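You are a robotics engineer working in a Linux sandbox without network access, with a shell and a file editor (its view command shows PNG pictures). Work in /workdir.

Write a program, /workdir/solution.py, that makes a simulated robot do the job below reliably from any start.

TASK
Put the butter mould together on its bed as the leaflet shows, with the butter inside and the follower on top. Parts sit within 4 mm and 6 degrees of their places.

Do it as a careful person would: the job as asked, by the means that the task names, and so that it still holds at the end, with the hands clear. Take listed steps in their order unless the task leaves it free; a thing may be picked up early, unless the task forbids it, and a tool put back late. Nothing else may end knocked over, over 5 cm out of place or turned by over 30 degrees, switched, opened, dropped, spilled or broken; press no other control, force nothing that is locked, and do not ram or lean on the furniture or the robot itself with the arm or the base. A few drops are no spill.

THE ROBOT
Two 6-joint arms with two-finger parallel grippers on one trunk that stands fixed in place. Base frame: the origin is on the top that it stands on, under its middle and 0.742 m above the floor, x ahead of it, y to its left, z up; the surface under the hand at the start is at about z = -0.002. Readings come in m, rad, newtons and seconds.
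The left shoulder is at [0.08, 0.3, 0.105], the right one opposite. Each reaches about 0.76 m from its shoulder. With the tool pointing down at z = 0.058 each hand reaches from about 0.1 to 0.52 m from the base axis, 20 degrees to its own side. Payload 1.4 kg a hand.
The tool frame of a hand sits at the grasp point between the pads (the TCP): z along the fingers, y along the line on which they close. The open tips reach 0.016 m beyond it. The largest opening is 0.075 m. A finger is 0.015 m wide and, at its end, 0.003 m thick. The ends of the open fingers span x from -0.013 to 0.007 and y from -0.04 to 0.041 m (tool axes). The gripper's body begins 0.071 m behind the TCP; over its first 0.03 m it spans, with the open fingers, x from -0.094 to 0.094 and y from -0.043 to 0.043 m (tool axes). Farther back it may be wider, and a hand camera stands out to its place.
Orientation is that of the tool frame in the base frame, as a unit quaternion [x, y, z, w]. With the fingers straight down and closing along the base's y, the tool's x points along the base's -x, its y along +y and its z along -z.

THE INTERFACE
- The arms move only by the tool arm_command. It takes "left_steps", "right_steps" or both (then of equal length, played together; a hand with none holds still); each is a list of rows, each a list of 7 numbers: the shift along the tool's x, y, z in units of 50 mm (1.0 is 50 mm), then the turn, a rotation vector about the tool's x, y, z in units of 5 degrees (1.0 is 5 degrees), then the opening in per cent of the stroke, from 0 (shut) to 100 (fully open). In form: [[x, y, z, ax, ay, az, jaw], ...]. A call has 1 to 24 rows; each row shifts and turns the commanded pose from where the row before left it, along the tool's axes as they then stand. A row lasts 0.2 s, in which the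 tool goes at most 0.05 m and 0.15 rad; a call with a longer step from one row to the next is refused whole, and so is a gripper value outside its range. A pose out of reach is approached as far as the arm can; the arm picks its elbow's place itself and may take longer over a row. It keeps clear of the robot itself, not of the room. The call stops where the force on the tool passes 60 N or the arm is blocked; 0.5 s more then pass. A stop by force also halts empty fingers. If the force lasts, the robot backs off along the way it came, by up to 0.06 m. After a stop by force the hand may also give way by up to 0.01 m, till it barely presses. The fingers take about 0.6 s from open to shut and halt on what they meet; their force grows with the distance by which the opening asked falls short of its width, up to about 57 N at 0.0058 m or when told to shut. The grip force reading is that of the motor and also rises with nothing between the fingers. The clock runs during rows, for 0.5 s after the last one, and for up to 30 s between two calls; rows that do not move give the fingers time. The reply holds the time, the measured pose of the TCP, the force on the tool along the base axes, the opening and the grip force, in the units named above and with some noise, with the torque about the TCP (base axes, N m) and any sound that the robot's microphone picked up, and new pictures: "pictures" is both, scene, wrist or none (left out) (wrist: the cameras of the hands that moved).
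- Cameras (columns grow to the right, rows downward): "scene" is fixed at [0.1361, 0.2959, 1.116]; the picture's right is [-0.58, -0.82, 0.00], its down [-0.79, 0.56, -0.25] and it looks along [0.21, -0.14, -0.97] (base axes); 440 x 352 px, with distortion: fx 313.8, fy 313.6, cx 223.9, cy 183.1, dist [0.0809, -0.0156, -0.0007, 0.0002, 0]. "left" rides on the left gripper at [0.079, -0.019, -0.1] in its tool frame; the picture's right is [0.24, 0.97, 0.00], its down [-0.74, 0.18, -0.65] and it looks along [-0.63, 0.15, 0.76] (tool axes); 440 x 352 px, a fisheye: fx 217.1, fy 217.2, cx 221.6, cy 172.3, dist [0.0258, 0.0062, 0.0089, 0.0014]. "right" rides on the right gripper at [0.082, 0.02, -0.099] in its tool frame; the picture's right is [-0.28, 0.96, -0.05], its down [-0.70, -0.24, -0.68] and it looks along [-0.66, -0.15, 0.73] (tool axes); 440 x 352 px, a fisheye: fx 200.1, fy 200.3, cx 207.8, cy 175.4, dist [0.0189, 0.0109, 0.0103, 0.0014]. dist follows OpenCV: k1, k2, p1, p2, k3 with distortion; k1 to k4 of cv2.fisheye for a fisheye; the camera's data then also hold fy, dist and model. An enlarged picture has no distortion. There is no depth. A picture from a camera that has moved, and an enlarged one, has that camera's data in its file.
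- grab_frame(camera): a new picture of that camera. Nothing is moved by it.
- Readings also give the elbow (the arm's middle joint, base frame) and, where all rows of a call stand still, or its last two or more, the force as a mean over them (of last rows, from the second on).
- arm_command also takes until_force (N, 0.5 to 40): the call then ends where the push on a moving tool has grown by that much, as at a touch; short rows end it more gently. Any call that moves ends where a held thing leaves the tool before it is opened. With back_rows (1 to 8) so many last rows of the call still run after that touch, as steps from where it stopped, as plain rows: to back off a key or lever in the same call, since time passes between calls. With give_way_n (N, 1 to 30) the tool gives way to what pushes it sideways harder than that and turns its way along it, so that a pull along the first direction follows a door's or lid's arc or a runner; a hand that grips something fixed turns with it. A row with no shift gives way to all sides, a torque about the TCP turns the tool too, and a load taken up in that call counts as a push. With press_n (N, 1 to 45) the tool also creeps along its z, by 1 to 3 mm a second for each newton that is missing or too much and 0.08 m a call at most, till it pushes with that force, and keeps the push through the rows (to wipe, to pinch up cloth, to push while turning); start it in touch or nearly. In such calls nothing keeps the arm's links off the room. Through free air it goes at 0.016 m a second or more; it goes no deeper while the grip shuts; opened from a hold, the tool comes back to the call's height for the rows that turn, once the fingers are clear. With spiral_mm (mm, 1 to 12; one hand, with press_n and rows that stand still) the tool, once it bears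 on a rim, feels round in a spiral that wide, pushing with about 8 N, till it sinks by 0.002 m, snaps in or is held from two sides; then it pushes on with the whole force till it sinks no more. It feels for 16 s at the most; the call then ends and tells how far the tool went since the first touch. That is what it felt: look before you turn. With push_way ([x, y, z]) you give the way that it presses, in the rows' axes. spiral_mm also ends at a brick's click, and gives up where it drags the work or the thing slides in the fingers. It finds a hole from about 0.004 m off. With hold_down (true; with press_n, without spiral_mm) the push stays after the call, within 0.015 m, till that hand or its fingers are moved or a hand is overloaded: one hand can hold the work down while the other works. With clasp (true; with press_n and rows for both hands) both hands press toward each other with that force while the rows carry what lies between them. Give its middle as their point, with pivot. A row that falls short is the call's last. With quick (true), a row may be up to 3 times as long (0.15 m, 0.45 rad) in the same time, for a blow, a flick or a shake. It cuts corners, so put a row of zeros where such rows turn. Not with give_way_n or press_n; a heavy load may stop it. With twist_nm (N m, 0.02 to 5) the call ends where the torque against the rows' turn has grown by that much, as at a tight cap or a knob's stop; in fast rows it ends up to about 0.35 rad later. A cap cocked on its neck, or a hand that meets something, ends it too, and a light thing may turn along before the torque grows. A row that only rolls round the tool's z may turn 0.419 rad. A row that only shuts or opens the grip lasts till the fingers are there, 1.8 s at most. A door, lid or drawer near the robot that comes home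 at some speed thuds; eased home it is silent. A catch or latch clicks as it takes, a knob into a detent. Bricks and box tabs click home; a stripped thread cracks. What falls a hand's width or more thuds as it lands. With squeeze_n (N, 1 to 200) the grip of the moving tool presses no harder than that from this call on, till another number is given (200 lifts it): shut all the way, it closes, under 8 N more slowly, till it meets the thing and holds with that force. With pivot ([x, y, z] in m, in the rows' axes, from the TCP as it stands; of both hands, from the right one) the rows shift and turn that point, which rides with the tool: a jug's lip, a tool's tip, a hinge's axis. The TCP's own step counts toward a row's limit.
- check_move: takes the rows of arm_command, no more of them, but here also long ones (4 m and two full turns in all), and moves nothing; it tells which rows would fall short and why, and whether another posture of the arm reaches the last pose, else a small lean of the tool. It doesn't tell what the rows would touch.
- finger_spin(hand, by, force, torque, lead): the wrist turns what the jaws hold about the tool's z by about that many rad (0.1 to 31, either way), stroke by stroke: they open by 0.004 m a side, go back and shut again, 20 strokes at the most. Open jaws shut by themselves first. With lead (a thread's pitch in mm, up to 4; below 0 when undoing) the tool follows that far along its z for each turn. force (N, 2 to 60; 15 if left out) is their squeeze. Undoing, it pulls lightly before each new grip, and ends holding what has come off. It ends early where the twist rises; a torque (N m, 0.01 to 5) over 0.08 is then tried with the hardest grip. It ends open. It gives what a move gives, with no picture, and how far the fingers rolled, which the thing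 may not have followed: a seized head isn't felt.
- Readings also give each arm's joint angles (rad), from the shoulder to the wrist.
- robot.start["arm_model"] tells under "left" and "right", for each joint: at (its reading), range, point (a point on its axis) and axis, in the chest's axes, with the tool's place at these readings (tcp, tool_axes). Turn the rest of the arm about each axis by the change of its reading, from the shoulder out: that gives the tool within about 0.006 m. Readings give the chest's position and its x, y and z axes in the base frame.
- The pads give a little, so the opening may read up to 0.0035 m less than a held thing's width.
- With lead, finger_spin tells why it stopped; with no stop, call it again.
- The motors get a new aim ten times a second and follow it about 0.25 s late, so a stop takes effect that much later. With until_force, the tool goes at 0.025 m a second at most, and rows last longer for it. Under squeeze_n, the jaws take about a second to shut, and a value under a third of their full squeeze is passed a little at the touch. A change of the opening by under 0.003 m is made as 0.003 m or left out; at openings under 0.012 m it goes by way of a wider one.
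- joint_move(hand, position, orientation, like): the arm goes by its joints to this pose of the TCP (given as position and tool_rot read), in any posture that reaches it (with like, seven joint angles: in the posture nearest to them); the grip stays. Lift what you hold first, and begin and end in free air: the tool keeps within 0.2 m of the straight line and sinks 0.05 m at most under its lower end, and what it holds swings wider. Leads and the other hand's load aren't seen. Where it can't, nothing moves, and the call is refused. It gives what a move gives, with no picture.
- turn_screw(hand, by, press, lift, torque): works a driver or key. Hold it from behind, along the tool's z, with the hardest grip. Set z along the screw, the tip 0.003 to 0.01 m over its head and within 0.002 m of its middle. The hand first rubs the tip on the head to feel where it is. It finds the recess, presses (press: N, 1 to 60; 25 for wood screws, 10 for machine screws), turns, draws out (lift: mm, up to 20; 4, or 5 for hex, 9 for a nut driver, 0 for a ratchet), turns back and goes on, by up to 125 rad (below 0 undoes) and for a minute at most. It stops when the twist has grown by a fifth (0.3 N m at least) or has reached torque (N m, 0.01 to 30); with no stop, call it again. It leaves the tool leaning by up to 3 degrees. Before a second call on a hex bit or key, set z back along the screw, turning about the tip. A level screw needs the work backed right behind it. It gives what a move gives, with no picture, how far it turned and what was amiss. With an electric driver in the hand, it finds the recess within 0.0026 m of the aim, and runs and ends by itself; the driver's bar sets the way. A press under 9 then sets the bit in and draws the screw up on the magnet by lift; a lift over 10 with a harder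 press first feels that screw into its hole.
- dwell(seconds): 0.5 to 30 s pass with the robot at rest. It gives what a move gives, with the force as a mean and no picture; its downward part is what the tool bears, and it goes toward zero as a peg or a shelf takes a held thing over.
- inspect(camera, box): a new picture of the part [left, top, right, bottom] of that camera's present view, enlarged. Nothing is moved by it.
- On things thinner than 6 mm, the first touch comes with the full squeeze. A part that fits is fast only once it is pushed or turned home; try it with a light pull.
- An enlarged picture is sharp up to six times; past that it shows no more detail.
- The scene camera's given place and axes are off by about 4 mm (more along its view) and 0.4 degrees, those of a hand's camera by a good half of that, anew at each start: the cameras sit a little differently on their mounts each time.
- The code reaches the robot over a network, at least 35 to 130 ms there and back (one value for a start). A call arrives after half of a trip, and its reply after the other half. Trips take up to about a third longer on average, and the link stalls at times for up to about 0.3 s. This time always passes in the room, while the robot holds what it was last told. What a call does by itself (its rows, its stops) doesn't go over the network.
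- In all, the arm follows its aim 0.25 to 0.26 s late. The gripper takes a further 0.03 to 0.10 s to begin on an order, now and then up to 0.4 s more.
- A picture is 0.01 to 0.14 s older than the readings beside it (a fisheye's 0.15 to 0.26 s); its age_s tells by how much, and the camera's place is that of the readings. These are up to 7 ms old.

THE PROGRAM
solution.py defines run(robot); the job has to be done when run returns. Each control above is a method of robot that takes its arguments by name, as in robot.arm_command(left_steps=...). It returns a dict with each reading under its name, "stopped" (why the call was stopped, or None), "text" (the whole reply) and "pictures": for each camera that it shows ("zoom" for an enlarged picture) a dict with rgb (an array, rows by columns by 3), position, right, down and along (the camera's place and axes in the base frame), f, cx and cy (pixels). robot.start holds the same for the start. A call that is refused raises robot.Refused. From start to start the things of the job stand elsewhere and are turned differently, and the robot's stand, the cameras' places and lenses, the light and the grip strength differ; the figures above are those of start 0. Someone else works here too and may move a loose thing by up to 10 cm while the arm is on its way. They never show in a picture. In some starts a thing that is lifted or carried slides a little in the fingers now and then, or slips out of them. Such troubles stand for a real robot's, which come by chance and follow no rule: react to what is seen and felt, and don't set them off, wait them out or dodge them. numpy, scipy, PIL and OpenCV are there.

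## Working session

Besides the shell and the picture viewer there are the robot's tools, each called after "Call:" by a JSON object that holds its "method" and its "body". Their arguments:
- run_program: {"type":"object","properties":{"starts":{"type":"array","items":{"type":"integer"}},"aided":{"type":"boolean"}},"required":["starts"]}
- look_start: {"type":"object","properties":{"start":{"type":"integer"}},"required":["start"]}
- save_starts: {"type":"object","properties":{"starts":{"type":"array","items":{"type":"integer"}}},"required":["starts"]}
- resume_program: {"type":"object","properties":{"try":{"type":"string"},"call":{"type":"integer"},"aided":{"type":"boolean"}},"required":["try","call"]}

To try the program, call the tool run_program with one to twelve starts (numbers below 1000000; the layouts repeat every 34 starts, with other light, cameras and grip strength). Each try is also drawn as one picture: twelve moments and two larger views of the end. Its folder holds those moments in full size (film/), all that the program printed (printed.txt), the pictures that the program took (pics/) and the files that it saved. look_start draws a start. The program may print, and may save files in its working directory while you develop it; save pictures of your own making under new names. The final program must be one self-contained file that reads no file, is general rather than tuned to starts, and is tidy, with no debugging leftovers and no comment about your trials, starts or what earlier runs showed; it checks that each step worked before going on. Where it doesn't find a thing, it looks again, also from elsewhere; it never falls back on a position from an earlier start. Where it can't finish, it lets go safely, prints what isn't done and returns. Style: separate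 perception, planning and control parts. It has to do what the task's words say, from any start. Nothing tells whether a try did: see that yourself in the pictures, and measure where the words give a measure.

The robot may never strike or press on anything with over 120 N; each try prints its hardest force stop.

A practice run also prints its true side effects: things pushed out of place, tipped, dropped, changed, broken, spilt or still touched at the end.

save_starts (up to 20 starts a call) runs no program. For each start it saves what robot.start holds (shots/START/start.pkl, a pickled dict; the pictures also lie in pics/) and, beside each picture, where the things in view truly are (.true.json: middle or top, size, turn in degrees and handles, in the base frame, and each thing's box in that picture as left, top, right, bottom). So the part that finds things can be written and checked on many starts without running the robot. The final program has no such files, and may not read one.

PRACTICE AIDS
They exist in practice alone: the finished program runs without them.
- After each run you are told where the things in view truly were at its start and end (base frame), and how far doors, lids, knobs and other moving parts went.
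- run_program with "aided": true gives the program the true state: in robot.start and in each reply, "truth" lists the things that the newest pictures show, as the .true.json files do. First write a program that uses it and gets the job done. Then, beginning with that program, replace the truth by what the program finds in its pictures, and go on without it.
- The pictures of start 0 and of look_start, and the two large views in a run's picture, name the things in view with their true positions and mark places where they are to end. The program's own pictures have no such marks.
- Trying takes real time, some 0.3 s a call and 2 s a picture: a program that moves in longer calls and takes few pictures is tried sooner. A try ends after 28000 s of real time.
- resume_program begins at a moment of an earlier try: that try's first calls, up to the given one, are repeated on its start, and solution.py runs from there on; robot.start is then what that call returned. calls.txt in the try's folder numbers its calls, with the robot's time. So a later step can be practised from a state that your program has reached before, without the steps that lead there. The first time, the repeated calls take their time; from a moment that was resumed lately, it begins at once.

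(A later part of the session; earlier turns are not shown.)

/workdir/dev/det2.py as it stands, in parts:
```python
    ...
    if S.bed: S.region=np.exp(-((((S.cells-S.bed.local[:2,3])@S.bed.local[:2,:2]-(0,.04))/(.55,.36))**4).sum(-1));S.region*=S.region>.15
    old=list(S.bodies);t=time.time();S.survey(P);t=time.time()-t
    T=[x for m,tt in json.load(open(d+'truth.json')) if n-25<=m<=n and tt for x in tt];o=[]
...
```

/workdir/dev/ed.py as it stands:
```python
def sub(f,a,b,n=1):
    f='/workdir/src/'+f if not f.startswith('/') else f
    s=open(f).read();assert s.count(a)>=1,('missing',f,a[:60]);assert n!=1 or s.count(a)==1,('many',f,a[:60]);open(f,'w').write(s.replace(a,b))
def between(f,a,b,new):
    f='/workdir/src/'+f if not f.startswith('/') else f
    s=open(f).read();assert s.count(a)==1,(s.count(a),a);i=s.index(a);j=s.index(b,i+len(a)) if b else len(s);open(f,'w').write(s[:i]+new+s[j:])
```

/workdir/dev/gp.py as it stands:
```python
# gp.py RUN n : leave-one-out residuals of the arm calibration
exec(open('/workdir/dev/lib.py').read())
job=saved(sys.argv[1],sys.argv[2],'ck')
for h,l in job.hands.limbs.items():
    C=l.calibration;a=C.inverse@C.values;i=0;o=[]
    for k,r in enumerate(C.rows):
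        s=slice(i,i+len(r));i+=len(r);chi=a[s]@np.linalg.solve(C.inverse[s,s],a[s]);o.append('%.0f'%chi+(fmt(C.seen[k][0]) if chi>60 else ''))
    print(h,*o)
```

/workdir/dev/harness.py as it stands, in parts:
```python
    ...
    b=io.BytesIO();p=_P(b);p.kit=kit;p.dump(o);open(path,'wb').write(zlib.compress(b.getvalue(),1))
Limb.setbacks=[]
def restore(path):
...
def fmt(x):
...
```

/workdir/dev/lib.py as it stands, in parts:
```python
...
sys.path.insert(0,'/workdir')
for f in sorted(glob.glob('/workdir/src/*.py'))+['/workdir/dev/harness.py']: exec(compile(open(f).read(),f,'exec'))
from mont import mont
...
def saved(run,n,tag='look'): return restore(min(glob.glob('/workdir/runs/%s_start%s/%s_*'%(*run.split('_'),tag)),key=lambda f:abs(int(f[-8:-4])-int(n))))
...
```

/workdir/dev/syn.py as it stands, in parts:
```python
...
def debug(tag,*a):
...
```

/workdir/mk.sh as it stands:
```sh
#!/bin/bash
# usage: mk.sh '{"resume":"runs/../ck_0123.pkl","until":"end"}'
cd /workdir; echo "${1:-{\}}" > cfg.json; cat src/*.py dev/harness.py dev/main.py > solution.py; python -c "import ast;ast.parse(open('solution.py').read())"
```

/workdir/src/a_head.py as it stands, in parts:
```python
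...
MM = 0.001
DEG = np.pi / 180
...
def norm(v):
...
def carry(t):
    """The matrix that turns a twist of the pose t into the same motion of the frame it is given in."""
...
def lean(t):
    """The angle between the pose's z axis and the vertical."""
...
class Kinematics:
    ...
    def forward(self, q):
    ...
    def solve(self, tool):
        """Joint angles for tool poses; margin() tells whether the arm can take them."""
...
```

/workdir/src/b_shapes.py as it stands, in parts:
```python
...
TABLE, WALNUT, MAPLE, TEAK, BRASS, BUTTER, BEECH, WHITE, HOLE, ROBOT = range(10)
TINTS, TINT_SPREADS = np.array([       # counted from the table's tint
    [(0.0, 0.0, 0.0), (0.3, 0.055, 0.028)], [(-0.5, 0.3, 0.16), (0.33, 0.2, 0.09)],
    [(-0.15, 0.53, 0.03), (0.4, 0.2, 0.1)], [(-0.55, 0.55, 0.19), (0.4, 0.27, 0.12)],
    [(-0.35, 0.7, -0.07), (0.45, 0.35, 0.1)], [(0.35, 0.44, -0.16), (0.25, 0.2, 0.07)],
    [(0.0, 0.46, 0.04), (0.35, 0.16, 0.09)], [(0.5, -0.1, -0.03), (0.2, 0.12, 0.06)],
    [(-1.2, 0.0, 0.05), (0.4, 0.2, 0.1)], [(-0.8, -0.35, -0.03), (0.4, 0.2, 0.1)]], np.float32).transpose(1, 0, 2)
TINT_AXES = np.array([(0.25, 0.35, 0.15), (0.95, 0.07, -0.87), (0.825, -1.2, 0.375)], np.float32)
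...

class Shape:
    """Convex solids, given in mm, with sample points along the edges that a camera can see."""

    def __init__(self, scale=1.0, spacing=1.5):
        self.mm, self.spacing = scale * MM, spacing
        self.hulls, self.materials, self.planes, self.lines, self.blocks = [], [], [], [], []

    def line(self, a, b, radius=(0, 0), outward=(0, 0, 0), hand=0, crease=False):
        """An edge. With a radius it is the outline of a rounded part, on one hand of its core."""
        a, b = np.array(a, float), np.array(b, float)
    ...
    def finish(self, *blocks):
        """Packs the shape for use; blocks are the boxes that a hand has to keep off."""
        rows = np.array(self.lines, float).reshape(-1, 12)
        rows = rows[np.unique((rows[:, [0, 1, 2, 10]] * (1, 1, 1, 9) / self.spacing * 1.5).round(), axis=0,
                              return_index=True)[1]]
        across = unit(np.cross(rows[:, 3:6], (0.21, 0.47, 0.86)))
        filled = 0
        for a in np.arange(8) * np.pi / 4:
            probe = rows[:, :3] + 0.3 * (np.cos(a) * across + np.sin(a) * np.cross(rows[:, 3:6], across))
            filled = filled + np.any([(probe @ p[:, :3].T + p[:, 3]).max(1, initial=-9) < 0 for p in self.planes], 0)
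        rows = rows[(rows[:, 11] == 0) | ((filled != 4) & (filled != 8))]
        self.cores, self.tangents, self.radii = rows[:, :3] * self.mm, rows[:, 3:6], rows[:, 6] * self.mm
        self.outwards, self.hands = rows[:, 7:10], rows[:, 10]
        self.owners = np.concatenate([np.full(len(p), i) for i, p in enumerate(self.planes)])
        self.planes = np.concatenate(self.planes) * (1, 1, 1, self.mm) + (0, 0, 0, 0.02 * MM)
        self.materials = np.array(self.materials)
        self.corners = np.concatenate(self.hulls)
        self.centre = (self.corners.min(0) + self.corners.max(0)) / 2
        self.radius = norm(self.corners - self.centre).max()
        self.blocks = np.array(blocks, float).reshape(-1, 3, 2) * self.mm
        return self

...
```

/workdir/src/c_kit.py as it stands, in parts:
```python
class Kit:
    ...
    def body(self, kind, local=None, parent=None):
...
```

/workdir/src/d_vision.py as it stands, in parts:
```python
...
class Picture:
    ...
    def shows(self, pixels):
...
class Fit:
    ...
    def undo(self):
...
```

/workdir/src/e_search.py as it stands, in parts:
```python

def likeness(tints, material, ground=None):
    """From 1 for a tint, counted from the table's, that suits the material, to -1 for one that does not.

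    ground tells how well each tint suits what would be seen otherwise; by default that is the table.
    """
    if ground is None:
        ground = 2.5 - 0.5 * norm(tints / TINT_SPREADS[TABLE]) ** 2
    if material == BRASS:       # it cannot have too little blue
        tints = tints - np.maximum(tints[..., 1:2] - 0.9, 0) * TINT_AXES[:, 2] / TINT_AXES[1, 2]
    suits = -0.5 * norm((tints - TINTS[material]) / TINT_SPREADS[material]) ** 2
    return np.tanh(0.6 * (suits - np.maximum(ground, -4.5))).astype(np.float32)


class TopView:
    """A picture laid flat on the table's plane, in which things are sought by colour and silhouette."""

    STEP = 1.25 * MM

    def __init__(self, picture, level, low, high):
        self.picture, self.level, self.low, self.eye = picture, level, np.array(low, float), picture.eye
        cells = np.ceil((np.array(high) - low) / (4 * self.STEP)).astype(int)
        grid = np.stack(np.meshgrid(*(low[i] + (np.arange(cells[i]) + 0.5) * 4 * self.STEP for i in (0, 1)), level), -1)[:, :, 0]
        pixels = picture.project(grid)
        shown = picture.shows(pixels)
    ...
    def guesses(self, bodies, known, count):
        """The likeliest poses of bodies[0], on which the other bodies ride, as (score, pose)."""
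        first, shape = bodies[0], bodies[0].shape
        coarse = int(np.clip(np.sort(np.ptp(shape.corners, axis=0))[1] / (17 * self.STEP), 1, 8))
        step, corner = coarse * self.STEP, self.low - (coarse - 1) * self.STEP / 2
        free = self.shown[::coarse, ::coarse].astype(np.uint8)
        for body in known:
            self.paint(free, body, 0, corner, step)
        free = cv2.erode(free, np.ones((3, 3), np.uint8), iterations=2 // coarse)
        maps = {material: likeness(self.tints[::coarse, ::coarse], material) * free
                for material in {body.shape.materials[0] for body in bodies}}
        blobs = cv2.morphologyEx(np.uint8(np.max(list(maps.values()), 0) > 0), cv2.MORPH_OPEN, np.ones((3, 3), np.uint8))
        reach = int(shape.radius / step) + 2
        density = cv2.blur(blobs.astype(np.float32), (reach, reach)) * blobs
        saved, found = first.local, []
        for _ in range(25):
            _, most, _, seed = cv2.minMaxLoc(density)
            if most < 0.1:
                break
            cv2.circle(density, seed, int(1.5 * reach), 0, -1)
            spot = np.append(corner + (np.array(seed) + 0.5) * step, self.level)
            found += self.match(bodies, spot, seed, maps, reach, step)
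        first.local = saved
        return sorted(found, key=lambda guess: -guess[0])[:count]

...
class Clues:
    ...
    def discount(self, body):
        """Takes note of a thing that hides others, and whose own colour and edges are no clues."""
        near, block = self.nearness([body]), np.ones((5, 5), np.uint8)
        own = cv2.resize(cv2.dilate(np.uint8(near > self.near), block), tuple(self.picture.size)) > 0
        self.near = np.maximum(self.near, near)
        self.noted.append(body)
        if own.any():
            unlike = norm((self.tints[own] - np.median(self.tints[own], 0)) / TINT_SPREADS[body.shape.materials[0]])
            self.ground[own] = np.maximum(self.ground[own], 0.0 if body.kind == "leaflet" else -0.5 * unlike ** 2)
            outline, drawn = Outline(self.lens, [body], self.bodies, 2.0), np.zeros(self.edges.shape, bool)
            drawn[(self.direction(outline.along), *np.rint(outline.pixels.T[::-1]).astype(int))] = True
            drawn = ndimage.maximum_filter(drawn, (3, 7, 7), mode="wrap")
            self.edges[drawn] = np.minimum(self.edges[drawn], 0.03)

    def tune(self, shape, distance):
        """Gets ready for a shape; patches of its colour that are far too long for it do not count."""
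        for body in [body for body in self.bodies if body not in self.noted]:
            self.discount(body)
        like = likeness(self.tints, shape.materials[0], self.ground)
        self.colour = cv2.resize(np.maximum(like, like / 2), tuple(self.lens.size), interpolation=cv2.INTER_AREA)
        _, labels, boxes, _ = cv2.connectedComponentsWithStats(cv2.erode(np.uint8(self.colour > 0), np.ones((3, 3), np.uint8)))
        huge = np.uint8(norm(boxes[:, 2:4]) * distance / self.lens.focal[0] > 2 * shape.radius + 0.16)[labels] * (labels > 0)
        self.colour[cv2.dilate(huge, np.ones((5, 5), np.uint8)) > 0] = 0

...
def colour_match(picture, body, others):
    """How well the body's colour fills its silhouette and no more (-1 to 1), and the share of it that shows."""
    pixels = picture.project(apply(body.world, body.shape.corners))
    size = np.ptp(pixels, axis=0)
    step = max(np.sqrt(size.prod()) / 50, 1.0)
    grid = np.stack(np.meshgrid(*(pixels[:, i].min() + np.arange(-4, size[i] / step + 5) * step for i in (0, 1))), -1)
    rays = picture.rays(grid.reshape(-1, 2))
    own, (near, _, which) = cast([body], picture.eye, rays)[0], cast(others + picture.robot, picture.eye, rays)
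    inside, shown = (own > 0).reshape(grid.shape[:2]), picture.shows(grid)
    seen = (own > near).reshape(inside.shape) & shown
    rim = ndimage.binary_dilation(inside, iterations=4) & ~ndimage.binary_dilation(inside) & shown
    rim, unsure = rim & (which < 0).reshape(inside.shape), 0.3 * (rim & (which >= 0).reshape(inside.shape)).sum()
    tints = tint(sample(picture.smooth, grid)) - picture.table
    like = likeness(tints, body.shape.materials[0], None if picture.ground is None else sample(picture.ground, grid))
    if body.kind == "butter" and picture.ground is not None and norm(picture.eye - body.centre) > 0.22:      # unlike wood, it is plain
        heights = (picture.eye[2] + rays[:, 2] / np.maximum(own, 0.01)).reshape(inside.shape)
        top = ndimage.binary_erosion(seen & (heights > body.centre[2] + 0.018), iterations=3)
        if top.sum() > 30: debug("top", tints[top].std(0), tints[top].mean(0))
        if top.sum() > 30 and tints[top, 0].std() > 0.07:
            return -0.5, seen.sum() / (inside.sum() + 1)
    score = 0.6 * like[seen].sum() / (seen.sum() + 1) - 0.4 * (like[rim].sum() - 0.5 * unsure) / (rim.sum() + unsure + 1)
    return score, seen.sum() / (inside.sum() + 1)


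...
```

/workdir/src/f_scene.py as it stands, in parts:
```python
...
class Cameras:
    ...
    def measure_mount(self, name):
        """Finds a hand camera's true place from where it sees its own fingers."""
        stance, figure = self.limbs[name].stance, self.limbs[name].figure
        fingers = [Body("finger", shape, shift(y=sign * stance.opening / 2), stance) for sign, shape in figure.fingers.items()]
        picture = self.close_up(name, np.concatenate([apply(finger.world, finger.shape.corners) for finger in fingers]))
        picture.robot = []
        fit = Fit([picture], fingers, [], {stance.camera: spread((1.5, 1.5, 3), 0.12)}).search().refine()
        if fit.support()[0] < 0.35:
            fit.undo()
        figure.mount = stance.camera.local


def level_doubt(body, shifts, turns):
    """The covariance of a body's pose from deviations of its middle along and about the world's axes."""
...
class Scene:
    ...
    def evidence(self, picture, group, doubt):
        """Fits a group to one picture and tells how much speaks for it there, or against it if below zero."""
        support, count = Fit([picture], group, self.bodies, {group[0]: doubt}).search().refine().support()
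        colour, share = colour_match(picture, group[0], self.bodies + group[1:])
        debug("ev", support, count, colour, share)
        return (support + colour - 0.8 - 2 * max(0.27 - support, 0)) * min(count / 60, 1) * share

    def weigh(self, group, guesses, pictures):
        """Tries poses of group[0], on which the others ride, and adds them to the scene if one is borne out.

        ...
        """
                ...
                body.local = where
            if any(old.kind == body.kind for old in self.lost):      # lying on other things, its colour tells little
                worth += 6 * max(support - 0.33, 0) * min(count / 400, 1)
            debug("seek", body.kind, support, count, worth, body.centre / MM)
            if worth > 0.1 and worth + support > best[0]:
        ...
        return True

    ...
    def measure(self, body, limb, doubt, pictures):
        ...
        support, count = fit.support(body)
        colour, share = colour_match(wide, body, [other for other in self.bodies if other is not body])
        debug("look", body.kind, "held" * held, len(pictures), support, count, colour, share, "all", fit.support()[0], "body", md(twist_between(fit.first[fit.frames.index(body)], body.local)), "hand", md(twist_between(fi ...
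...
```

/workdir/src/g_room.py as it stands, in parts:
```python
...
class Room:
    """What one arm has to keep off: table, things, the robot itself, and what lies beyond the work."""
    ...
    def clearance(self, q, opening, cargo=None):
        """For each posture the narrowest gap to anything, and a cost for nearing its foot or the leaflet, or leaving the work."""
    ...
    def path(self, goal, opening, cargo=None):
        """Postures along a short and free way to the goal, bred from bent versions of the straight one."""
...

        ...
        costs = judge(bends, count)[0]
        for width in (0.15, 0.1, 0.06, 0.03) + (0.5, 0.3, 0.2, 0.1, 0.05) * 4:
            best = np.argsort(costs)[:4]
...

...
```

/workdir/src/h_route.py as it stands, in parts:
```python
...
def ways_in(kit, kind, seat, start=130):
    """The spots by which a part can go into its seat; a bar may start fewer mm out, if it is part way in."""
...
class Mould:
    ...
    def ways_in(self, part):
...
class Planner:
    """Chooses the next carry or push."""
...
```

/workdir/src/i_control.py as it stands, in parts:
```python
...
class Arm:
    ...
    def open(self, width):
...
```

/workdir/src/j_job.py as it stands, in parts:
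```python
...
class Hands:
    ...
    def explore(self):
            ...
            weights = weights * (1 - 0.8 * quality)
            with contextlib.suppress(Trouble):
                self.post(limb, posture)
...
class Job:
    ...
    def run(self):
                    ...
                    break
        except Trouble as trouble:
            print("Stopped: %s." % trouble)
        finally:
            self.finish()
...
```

```bash
cd /workdir && export OMP_NUM_THREADS=1 OPENBLAS_NUM_THREADS=1 && cat > /tmp/e.py <<'EOF'
exec(open('/workdir/dev/ed.py').read())
sub('b_shapes.py','''class Shape:
''','''class Hue:
    """The tints that a material may have; once a thing has been seen closely, they are known better."""

    def __init__(self, material):
        self.material, self.mean, self.spread, self.sightings = material, TINTS[material], TINT_SPREADS[material], 0

    def learn(self, tints):
        self.sightings += 1
        self.mean = self.mean + (np.median(tints, 0) - self.mean) * np.float32((0.6, 0.8, 1)) / self.sightings
        self.spread = TINT_SPREADS[self.material] * np.float32((1, 1, 1) if self.material == BRASS else (1, 0.9, 0.5))

    def suits(self, tints, mean=None):
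        """The logarithm of each tint's likelihood."""
        if self.material == BRASS:       # it cannot have too little blue
            tints = tints - np.maximum(tints[..., 1:2] - 0.9, 0) * TINT_AXES[:, 2] / TINT_AXES[1, 2]
        sharpness = np.log(TINT_SPREADS[self.material] / self.spread).sum()
        return sharpness - 0.5 * norm((tints - (self.mean if mean is None else mean)) / self.spread) ** 2


class Shape:
''')
sub('b_shapes.py','''        self.materials = np.array(self.materials)
''','''        self.materials, self.hue = np.array(self.materials), Hue(self.materials[0])
''')
between('e_search.py','def likeness(tints, material, ground=None):','''

class TopView''','''def likeness(tints, hue, ground=None):
    """From 1 for a tint, counted from the table's, that suits the hue, to -1 for one that does not.

    ground tells how well each tint suits what would be seen otherwise; by default that is the table.
    """
    if ground is None:
        ground = 2.5 - 0.5 * norm(tints / TINT_SPREADS[TABLE]) ** 2
    return np.tanh(0.6 * (hue.suits(tints) - np.maximum(ground, -4.5))).astype(np.float32)
''')
sub('e_search.py','likeness(self.tints[::coarse, ::coarse], material)','likeness(self.tints[::coarse, ::coarse], Hue(material))')
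sub('e_search.py','likeness(self.tints, shape.materials[0], self.ground)','likeness(self.tints, shape.hue, self.ground)')
sub('e_search.py','likeness(tints, body.shape.materials[0], None','likeness(tints, body.shape.hue, None')
sub('e_search.py','''            unlike = norm((self.tints[own] - np.median(self.tints[own], 0)) / TINT_SPREADS[body.shape.materials[0]])
            self.ground[own] = np.maximum(self.ground[own], 0.0 if body.kind == "leaflet" else -0.5 * unlike ** 2)
''','''            suits = 0.0 if body.kind == "leaflet" else body.shape.hue.suits(self.tints[own], np.median(self.tints[own], 0))
            self.ground[own] = np.maximum(self.ground[own], suits)
''')
sub('e_search.py','''(-1 to 1), and the share of it that shows."""''','''(-1 to 1), the share of it that shows, and the tints there."""''')
sub('e_search.py','''            return -0.5, seen.sum() / (inside.sum() + 1)
''','''            like[seen] = -1
''')
sub('e_search.py','''    return score, seen.sum() / (inside.sum() + 1)
''','''    return score, seen.sum() / (inside.sum() + 1), tints[seen]
''')
sub('f_scene.py','colour, share = colour_match(picture,','colour, share, _ = colour_match(picture,')
sub('f_scene.py','colour, share = colour_match(wide,','colour, share, tints = colour_match(wide,')
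sub('f_scene.py','''            fit.undo()
            return False
        for frame, first in''','''            fit.undo()
            return False
        if support > 0.33 and share > 0.6:
            body.shape.hue.learn(tints)
        for frame, first in''')
sub('f_scene.py','''            if any(old.kind == body.kind for old in self.lost):      # lying on other things, its colour tells little
                worth += 6 * max(support - 0.33, 0) * min(count / 400, 1)
''','''            strayed = [norm((old.centre - body.centre)[:2]) for old in self.lost if old.kind == body.kind]
            if strayed:      # it is likely to be near by, and perhaps on other things, where colour tells little
                worth += 6 * max(support - 0.32, 0) * min(count / 400, 1) + 0.2 - 0.6 * min(min(strayed) / 0.4, 1) ** 2
''')
sub('/workdir/dev/det2.py','    old=list(S.bodies)','''    for b in S.lost:
        for g in sorted(glob.glob(d+'look_*'))[::-1]:
            if n-700<int(g[-8:-4])<n and b.shape.hue.sightings<2:
                S2,b2,*r=restore(g)
                if b2.kind==b.kind: S2.measure(b2,*r)
    old=list(S.bodies)''')
sub('/workdir/dev/harness.py','Limb.setbacks=[]','Limb.setbacks=[];Shape.hue=Hue(WHITE)')
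EOF
python /tmp/e.py; V="seek" python dev/det2.py 025_347:1226 025_347:1252 025_347:1276 025_347:1307 2>&1 | cut -c1-110 | sed 's/seek follower//' | tr '\n' ';' | cut -c1-3000 > /tmp/h1 &  V="seek" python dev/det2.py 025_345:2059 025_345:2085 025_345:2115 025_345:102 2>&1 | cut -c1-110 | sed 's/seek follower//' | tr '\n' ';' | cut -c1-3000; wait; echo; cat /tmp/h1
```

```text
 0.36 625 0.61 [281.05 -4.93 101.89]; 0.21 518 -0.26 [274.63 -3.75 83.61]; 0.17 558 -0.36 [265.45 -1.60 103.15];025_345:2059 7s fol 6 ; 0.34 741 0.42 [281.49 -4.66 102.32]; 0.21 453 -0.21 [275.47 -2.59 81.68];025_345:2085 7s fol 6 ; 0.35 632 0.39 [281.22 -4.93 101.95]; 0.16 446 -0.26 [271.58 1.34 95.23]; 0.16 550 -0.70 [289.96 -38.68 87.42];025_345:2115 7s fol 6 ;seek side 0.17 1048 -0.56 [458.60 -48.97 17.80];seek side 0.52 1319 1.78 [445.18 -23.90 41.35];seek side 0.30 1267 0.65 [447.02 -21.70 44.85];seek side 0.19 1484 -0.12 [434.14 -24.54 54.63];seek side 0.16 1160 -0.61 [455.28 -22.51 19.93];seek side 0.21 278 -0.33 [246.93 -38.49 41.34];025_345:102 9s sid 7 MISSING end;

 0.47 793 2.00 [326.70 49.06 93.59]; 0.60 567 3.17 [327.29 49.21 60.58]; 0.21 740 0.02 [334.12 49.84 83.86]; 0.22 773 0.12 [319.27 53.12 91.31]; 0.29 536 -0.14 [327.73 84.06 60.44]; 0.22 419 -0.64 [303.25 -26.13 80.89];025_347:1226 8s fol 35 ; 0.46 670 1.84 [327.22 48.94 93.93]; 0.20 506 -0.32 [334.28 49.53 81.65]; 0.16 563 -0.32 [320.48 68.73 83.88]; 0.21 449 -0.72 [301.65 -32.47 79.02];025_347:1252 7s fol 3 ; 0.53 538 2.17 [327.06 48.69 93.83]; 0.23 482 0.32 [323.26 49.93 78.38]; 0.15 254 -1.00 [-81.47 -369.00 18.38]; 0.16 66 -0.70 [633.88 -678.86 21.73]; 0.15 78 -0.70 [616.59 -658.97 27.71]; 0.15 398 -0.11 [302.29 46.35 179.39]; 0.19 338 -0.60 [300.58 -30.18 80.02];025_347:1276 7s fol 3 ; 0.51 450 1.87 [327.14 48.69 92.09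]; 0.35 368 0.56 [320.40 50.56 79.43]; 0.16 298 -1.00 [-84.35 -157.59 17.62]; 0.21 490 -0.40 [303.84 35.11 179.51]; 0.21 492 -0.72 [300.57 -31.19 77.36];025_347:1307 7s fol 4 ;
```

```bash
cd /workdir && export OMP_NUM_THREADS=1 OPENBLAS_NUM_THREADS=1 && cat > /tmp/e.py <<'EOF'
exec(open('/workdir/dev/ed.py').read())
sub('f_scene.py','''                worth += 6 * max(support - 0.32, 0) * min(count / 400, 1) + 0.2 - 0.6 * min(min(strayed) / 0.4, 1) ** 2
''','''                worth += 6 * min(support - 0.29, 0.14) * min(count / 400, 1) - 0.6 * min(min(strayed) / 0.4, 1) ** 2
            if body.kind == "follower" and lean(where) > 150 * DEG:      # its knob hardly shows against its plate
                worth /= 2
''')
sub('j_job.py','''        except Trouble as trouble:
            debug("TROUBLE", trouble)
''','''        except MISHAPS as trouble:
            debug("TROUBLE", trouble if isinstance(trouble, Trouble) else traceback.format_exc())
''')
sub('j_job.py','''        except Trouble as trouble:
            print("Stopped''','''        except MISHAPS as trouble:
            print("Stopped''')
sub('j_job.py','contextlib.suppress(Trouble)','contextlib.suppress(*MISHAPS)',0)
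EOF
python /tmp/e.py; grep -n "class Trouble" -B22 -A4 src/a_head.py; python dev/det2.py 025_347:1226 018_341 018_342 018_343 018_344 > /tmp/h1 & python dev/det2.py 018_345 018_346 018_347 018_348 018_364 017_340 017_370; wait; cat /tmp/h1
```

```text
3-The file has five parts: geometry and models, perception, planning, control, and the job itself.
4-Poses are 4x4 matrices, lengths are metres and angles radians unless a name says otherwise.
5-"""
6-import contextlib
7-import functools
8-import itertools
9-
10-import cv2
11-import numpy as np
12-from scipy import ndimage, optimize
13-from scipy.spatial import ConvexHull
14-from scipy.spatial.distance import cdist
15-from scipy.spatial.transform import Rotation
16-
17-cv2.setNumThreads(1)
18-
19-MM = 0.001
20-DEG = np.pi / 180
21-UP = np.array([0.0, 0.0, 1.0])
22-HANDS = ("left", "right")
23-
24-
25:class Trouble(Exception):
26-    """A step did not work."""
27-
28-
29-# ======================================================================================
018_345 38s but 6 fol 4 blo 5 bar 5 bar 6 pin 4 pin 7 
018_346 38s but 8 fol 8 blo 6 bar 6 bar 5 pin 7 pin 5 
018_347 43s but 5 fol 2 blo 4 bar 5 bar 2 pin 5 pin 8 
018_348 38s but 6 fol 4 blo 5 bar 9 bar 11 pin 6 MISSING pin
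018_364 34s but 7 fol 5 blo -1000 bar 8 bar 5 pin 10 pin 28 
017_340 34s but 5 fol 5 blo 4 bar 4 bar 4 pin 4 pin 4 
017_370 40s but 4 fol 5 blo 8 bar 8 bar 8 pin 6 pin 7 
025_347:1226 7s fol 3 
018_341 37s but 4 fol 4 blo 3 bar 3 bar 4 pin 6 pin 3 
018_342 40s but 7 fol 6 blo 9 bar 10 bar 8 pin 9 pin 12 
018_343 42s but 7 fol 6 blo 8 bar 8 bar 12 pin 9 pin 10 
018_344 37s but 7 fol 8 blo 6 bar 7 bar 7 pin 8 pin 7 
```

```bash
cd /workdir && export OMP_NUM_THREADS=1 OPENBLAS_NUM_THREADS=1 && cat > /tmp/e.py <<'EOF'
exec(open('/workdir/dev/ed.py').read())
sub('a_head.py','''    """A step did not work."""
''','''    """A step did not work."""


MISHAPS = (Trouble, ValueError, IndexError, ArithmeticError, cv2.error)     # a picture may also defeat the arithmetic
''')
EOF
python /tmp/e.py; cat > /tmp/f.py <<'EOF'
exec(open('/workdir/dev/lib.py').read())
for r in ('025_347','025_345'):
  for l in open('runs/%s_start%s/log.txt'%tuple(r.split('_'))):
    if ' BRING False' in l and np.random.rand()<0.6:
        S,b,limb,*_=saved(r,l.split()[0]);P=Planner(S)
        if b is not limb.held or b.kind=='block': continue
        leg=P.carry(b,P.mould.ways_in(b))
        if not leg: continue
        room=Room(S,limb,b);t=time.time();q=room.path(limb.kin.solve(leg.spot.track[0]@leg.grip),limb.stance.opening,limb.cargo)
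        z=limb.kin.forward(q)[:,2,3];g=room.clearance(q,limb.stance.opening,limb.cargo)[0]
        print(b.kind,'%.1fs'%(time.time()-t),np.int32(z[[0,12,21,30,38,47,59]]/MM),np.int32(g[[0,12,21,30,38,47,59]]/MM),fmt(room.offsets[:,1:4]))
EOF
python /tmp/f.py
```

```text
side 0.1s [81 91 92 89 93 90 77] [22 32 35 31 34 31 17] [[0.03 -0.04 0.04] [0.06 -0.12 0.08]]
end 0.1s [ 78 103 125 139 149 146 132] [24 37 40 24 35 31 16] [[0.02 -0.03 0.04] [0.04 -0.09 0.07]]
end 0.1s [ 78 106 128 137 145 144 132] [24 36 39 25 32 28 16] [[-0.05 0.05 -0.07] [-0.13 0.22 -0.16]]
bar 0.1s [45 49 61 74 80 71 54] [18 37 40 27 26 24 15] [[-0.04 0.04 -0.06] [-0.12 0.20 -0.15]]
bar 0.2s [193 216 190 157 158 127  66] [40 40 40 40 40 16  9] [[0.02 -0.03 0.04] [0.04 -0.10 0.07]]
pin 0.2s [ 46 131 141  88 109 143 117] [39 40 40 33 40 40  5] [[0.02 -0.03 0.04] [0.04 -0.09 0.07]]
pin 0.1s [ 47  86 100  94 113 131 120] [15 33 38 37 37 30  5] [[0.02 -0.03 0.04] [0.04 -0.09 0.07]]
pin 0.2s [ 44  41  45  81 133 151 117] [34 29 31 38 34 31  6] [[0.02 -0.03 0.04] [0.04 -0.09 0.07]]
butter 0.2s [ 78  71  88 122 145 147 130] [40 37 40 40 32 33 17] [[-0.04 0.04 -0.06] [-0.11 0.18 -0.14]]
butter 0.1s [ 88 112 132 142 149 144 128] [35 36 32 29 36 31 17] [[-0.04 0.04 -0.06] [-0.11 0.18 -0.14]]
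side 0.1s [ 90 129 157 159 142 113  89] [26 33 40 40 40 29 18] [[-0.03 0.04 -0.06] [-0.09 0.17 -0.14]]
end 0.2s [144 147 141 120  96  84  79] [40 40 37 26 33 27 40] [[-0.03 0.04 -0.06] [-0.07 0.13 -0.12]]
end 0.1s [ 78  97 127 155 168 161 143] [37 36 18 32 40 35 18] [[-0.01 0.01 -0.04] [-0.04 0.07 -0.08]]
end 0.2s [166 146 130 133 126  98  81] [40 40 28 29 38 24 26] [[-0.03 0.04 -0.07] [-0.07 0.14 -0.12]]
end 0.1s [ 77  78  84 107 139 156 144] [37 36 32 40 28 32 18] [[-0.03 0.04 -0.07] [-0.08 0.15 -0.13]]
end 0.1s [148 148 147 146 145 144 144] [22 21 21 20 19 18 18] [[-0.03 0.04 -0.07] [-0.08 0.15 -0.13]]
bar 0.2s [ 45 131 134  93 115 113  54] [23 40 37 33 23 38 38] [[-0.03 0.04 -0.06] [-0.08 0.15 -0.13]]
bar 0.2s [ 44 139 215 266 285 182  60] [17 39 32 40 23 40 13] [[-0.01 0.01 -0.04] [-0.04 0.06 -0.08]]
bar 0.1s [143 163 132  90  91  83  51] [26 40 29 22 31 38 34] [[-0.01 0.01 -0.04] [-0.03 0.05 -0.07]]
pin 0.2s [ 47 107 123  97 124 141 129] [23 40 40 40 40 40  5] [[-0.03 0.04 -0.07] [-0.08 0.16 -0.13]]
pin 0.1s [ 52  93 116 122 151 160 126] [25 40 40 33 32 28  5] [[-0.02 0.01 -0.04] [-0.04 0.06 -0.07]]
butter 0.1s [73 75 72 66 67 73 79] [37 39 36 29 30 37 37] [[-0.02 0.01 -0.04] [-0.04 0.05 -0.07]]
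butter 0.1s [72 74 72 67 66 71 77] [28 39 37 31 31 36 37] [[-0.02 0.01 -0.04] [-0.04 0.05 -0.07]]
butter 0.1s [ 90  82  99 137 162 163 148] [40 35 36 33 34 29 18] [[-0.02 0.01 -0.04] [-0.04 0.05 -0.07]]
butter 0.2s [ 79  88 106 131 154 160 144] [16 27 32 31 30 32 18] [[-0.03 0.04 -0.07] [-0.08 0.15 -0.13]]
follower 0.1s [ 82 129 153 155 167 169 149] [27 23 30 30 38 37 19] [[-0.03 0.04 -0.07] [-0.08 0.15 -0.13]]
```

```bash
cd /workdir && sed -i 's/for width in (0.15, 0.1, 0.06, 0.03) + /for width in (0.15, 0.15, 0.1, 0.1, 0.06, 0.06, 0.03) + /' src/g_room.py
./mk.sh '{"cap":2000}'
```

```text
(no output)
```

Call:
{"method": "run_program", "body": {"starts": [349,350,351,352,353,354,355,356,357,358,359,360], "aided": true}}

```text
start 349: the program did not end by itself; ended at 19 s after 43 calls; force stops 0; side effects: none; picture: runs/026_start349/film.png
truly, at the start (base frame, m): long mould side middle [0.441, -0.018, 0.031], turned -137.0 degrees; short mould end middle [0.439, 0.061, 0.027], turned 43.0 degrees; tie bar middle [0.021, -0.113, 0.006], turned 137.0 degrees; brass pin middle [0.153, 0.218, 0.001], turned -171.0 degrees; long mould side middle [0.473, -0.053, 0.031], turned -137.0 degrees; short mould end middle [0.362, -0.01, 0.027], turned 43.0 degrees; tie bar middle [0.193, -0.208, 0.006], turned 133.0 degrees; butter pat middle [0.569, 0.188, 0.024], turned -112.0 degrees; knobbed follower middle [0.239, 0.296, 0.02], turned -24.0 degrees; marble slab middle [0.566, 0.227, -0.002], turned 175.0 degrees; buttermilk jug middle [0.216, -0.462, 0.1], turned 67.0 degrees; board holder middle [0.437, -0.013, 0.003], turned -137.0 degrees
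truly, at the end (base frame, m): long mould side middle [0.441, -0.018, 0.031], turned -137.0 degrees; short mould end middle [0.439, 0.061, 0.027], turned 43.0 degrees; tie bar middle [0.021, -0.113, 0.006], turned 137.0 degrees; brass pin middle [0.153, 0.218, 0.001], turned -171.0 degrees; long mould side middle [0.473, -0.053, 0.031], turned -137.0 degrees; short mould end middle [0.362, -0.01, 0.027], turned 43.0 degrees; tie bar middle [0.193, -0.208, 0.006], turned 133.0 degrees; brass pin middle [0.21, 0.175, 0.001], turned -71.0 degrees; butter pat middle [0.569, 0.188, 0.024], turned -112.0 degrees; knobbed follower middle [0.239, 0.296, 0.02], turned -24.0 degrees; pin holder middle [0.134, 0.079, 0.038], turned -168.0 degrees; board holder middle [0.437, -0.013, 0.003], turned -137.0 degrees

start 350: the simulator could not run this start; take another

start 351: the simulator could not run this start; take another

start 352: the simulator could not run this start; take another

start 353: the simulator could not run this start; take another

start 354: the program ran to its end; ended at 1271 s after 962 calls; force stops 0; side effects: none; picture: runs/026_start354/film.png
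truly, at the start (base frame, m): long mould side middle [0.473, 0.101, 0.036], turned -140.0 degrees; short mould end middle [0.476, 0.19, 0.032], turned -138.0 degrees; tie bar middle [0.504, -0.045, 0.008], turned -61.0 degrees; brass pin middle [0.158, 0.034, 0.003], turned -36.0 degrees; long mould side middle [0.507, 0.06, 0.036], turned -140.0 degrees; short mould end middle [0.385, 0.115, 0.032], turned 40.0 degrees; tie bar middle [0.291, -0.05, 0.008], turned -23.0 degrees; butter pat middle [0.279, 0.383, 0.02], turned 41.0 degrees; knobbed follower middle [0.328, 0.525, 0.024], turned -9.0 degrees; board holder middle [0.469, 0.106, 0.005], turned -140.0 degrees; marble slab middle [0.612, 0.378, -0.001], turned -132.0 degrees; pin holder middle [0.177, 0.15, 0.012], turned -141.0 degrees; buttermilk jug middle [0.18, -0.42, 0.1], turned 29.0 degrees; butter mould leaflet middle [0.791, 0.272, 0.118], turned -143.0 degrees
truly, at the end (base frame, m): long mould side middle [0.328, 0.274, 0.045], turned -138.0 degrees; short mould end middle [0.309, 0.202, 0.05], turned 132.0 degrees; tie bar middle [0.418, 0.304, 0.055], turned -138.0 degrees; brass pin middle [0.329, 0.143, 0.04], turned 76.0 degrees; long mould side middle [0.381, 0.215, 0.045], turned 42.0 degrees; short mould end middle [0.401, 0.285, 0.05], turned -48.0 degrees; tie bar middle [0.289, 0.185, 0.055], turned -138.0 degrees; brass pin middle [0.459, 0.26, 0.04], turned 50.0 degrees; butter pat middle [0.352, 0.243, 0.043], turned -137.0 degrees; knobbed follower middle [0.355, 0.246, 0.096], turned -138.0 degrees; buttermilk jug middle [0.18, -0.42, 0.1], turned 29.0 degrees; pin holder middle [0.177, 0.15, 0.012], turned -141.0 degrees; marble slab middle [0.612, 0.378, -0.001],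 turned -132.0 degrees
The mould is put together.

start 355: the simulator could not run this start; take another

start 356: the simulator could not run this start; take another

start 357: the program ran to its end; ended at 1310 s after 1060 calls; force stops 0; side effects: none; picture: runs/026_start357/film.png
truly, at the start (base frame, m): long mould side middle [0.371, -0.112, 0.038], turned -169.0 degrees; short mould end middle [0.415, -0.037, 0.034], turned 11.0 degrees; tie bar middle [0.144, -0.185, 0.01], turned -143.0 degrees; brass pin middle [0.233, 0.242, 0.005], turned -121.0 degrees; long mould side middle [0.381, -0.164, 0.038], turned -169.0 degrees; short mould end middle [0.301, -0.059, 0.034], turned 11.0 degrees; tie bar middle [0.467, -0.264, 0.01], turned 146.0 degrees; brass pin middle [0.32, 0.226, 0.005], turned 154.0 degrees; butter pat middle [0.42, 0.265, 0.022], turned -132.0 degrees; knobbed follower middle [0.569, 0.213, 0.026], turned 80.0 degrees; board holder middle [0.37, -0.106, 0.007], turned -169.0 degrees; pin holder middle [0.111, 0.114, 0.021], turned -128.0 degrees; butter mould leaflet middle [0.758, -0.193, 0.123], turned -167.0 degrees; marble slab middle [0.652, 0.04, 0.002], turned 155.0 degrees
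truly, at the end (base frame, m): long mould side middle [0.328, 0.103, 0.047], turned -168.0 degrees; short mould end middle [0.395, 0.078, 0.052], turned -78.0 degrees; tie bar middle [0.25, 0.05, 0.057], turned -168.0 degrees; brass pin middle [0.431, 0.025, 0.042], turned 2.0 degrees; long mould side middle [0.343, 0.027, 0.047], turned 12.0 degrees; short mould end middle [0.275, 0.053, 0.052], turned 102.0 degrees; tie bar middle [0.42, 0.083, 0.057], turned -169.0 degrees; brass pin middle [0.262, -0.008, 0.042], turned 30.0 degrees; knobbed follower middle [0.335, 0.064, 0.097], turned 12.0 degrees; board holder middle [0.37, -0.106, 0.007], turned -169.0 degrees; pin holder middle [0.111, 0.114, 0.021], turned -128.0 degrees
The mould is put together.

start 358: the simulator could not run this start; take another

start 359: the program did not end by itself; ended at 21 s after 43 calls; force stops 0; side effects: none; picture: runs/026_start359/film.png
truly, at the start (base frame, m): long mould side middle [0.576, 0.252, 0.028], turned -116.0 degrees; short mould end middle [0.547, 0.323, 0.024], turned 64.0 degrees; tie bar middle [0.245, 0.0, 0.004], turned -120.0 degrees; brass pin middle [0.222, 0.311, -0.001], turned -72.0 degrees; long mould side middle [0.618, 0.232, 0.028], turned -116.0 degrees; short mould end middle [0.502, 0.232, 0.024], turned 64.0 degrees; tie bar middle [0.253, -0.145, 0.004], turned -77.0 degrees; brass pin middle [0.143, 0.35, -0.001], turned 78.0 degrees; butter pat middle [0.481, 0.014, 0.022], turned 48.0 degrees; knobbed follower middle [0.366, 0.412, 0.017], turned -23.0 degrees; board holder middle [0.571, 0.255, 0.001], turned -116.0 degrees; buttermilk jug middle [0.231, -0.421, 0.098], turned 62.0 degrees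; marble slab middle [0.448, 0.044, -0.004], turned -158.0 degrees; pin holder middle [0.147, 0.06, 0.007], turned -125.0 degrees; butter mould leaflet middle [0.829, 0.22, 0.134], turned -127.0 degrees
truly, at the end (base frame, m): long mould side middle [0.576, 0.252, 0.028], turned -116.0 degrees; short mould end middle [0.547, 0.323, 0.024], turned 64.0 degrees; tie bar middle [0.245, 0.0, 0.004], turned -120.0 degrees; brass pin middle [0.222, 0.311, -0.001], turned -72.0 degrees; long mould side middle [0.618, 0.232, 0.028], turned -116.0 degrees; short mould end middle [0.502, 0.232, 0.024], turned 64.0 degrees; tie bar middle [0.253, -0.145, 0.004], turned -77.0 degrees; brass pin middle [0.143, 0.35, -0.001], turned 78.0 degrees; butter pat middle [0.481, 0.014, 0.022], turned 48.0 degrees; knobbed follower middle [0.366, 0.412, 0.017], turned -23.0 degrees; pin holder middle [0.147, 0.06, 0.007], turned -125.0 degrees; marble slab middle [0.448, 0.044, -0.004], turned -158.0 degrees

start 360: the simulator could not run this start; take another
```

```bash
cd /workdir; free -m; ps aux --sort=-rss | head -8 | cut -c1-160; for d in runs/026*; do echo $d $(ls $d | wc -l) $(stat -c %y $d | cut -c12-19) $(stat -c %w $d | cut -c12-19) $(tail -1 $d/log.txt 2>/dev/null | cut -c1-100) $(tail -2 $d/printed.txt 2>/dev/null| cut -c1-200); done; dmesg 2>/dev/null | tail -5; df -h /workdir /tmp | tail -2
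```

```text
               total        used        free      shared  buff/cache   available
Mem:            3984         271        3804          13          64        3712
Swap:              0           0           0
USER       PID %CPU %MEM    VSZ   RSS TTY      STAT START   TIME COMMAND
root         1  0.4  0.3  66536 14204 ?        S<Ll 12:08   2:14 /process_api --firecracker-init --addr 0.0.0.0:2024 --max-ws-buffer-size 32768 --block-local-co
agent     1553  0.0  0.1   7112  4236 ?        R    21:07   0:00 ps aux --sort=-rss
agent     1555  0.0  0.0   7696  3432 ?        S    21:07   0:00 cut -c1-160
agent      450  0.0  0.0   6256  3348 ?        Ss   12:08   0:00 bash /dev/fd/3
agent     1548  0.0  0.0   6256  3340 ?        S    21:07   0:00 bash /dev/fd/3
agent     1554  0.0  0.0   7696  3276 ?        S    21:07   0:00 head -8
runs/026_start349 8 20:00:06 19:53:58 43 353 found butter 3.40
runs/026_start351 5 19:55:07 19:54:26 43 619 found bar 3.12
runs/026_start352 5 19:54:37 19:53:59 43 377 found block 2.32
runs/026_start353 5 19:54:34 19:53:58 43 373 net block 6.47[154.20 97.14 12.80] 4.61[153.93 100.42 9.68] 4.34[145.63 81.10 18.10] 4.05[159
runs/026_start354 148 20:33:23 19:53:29 962 2366 TIME real 2366 wait 1855 sim 1270 The mould is put together.
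runs/026_start355 5 19:55:09 19:54:28 46 623 net bar 5.86[147.69 -111.42 8.65] 5.21[150.55 -110.94 19.54] 4.99[146.09 -109.96 8.21] 4.96[1
runs/026_start356 5 19:55:06 19:54:26 43 621 found bar 1.20
runs/026_start357 157 20:34:56 19:53:28 1060 2451 TIME real 2451 wait 1919 sim 1310 The mould is put together.
runs/026_start358 5 19:54:40 19:53:59 43 357 found leaflet [1.04] 1.00
runs/026_start359 8 19:59:33 19:53:29 43 132 found pin 0.94
runs/026_start360 5 19:55:13 19:54:29 46 626 net bar 3.17[492.14 -42.65 26.01] 2.89[490.43 -43.10 31.88] 2.80[438.68 -56.05 23.19] 2.74[47
/dev/vda        252G   14G   68G  17% /
/dev/vda        252G   14G   68G  17% /
```

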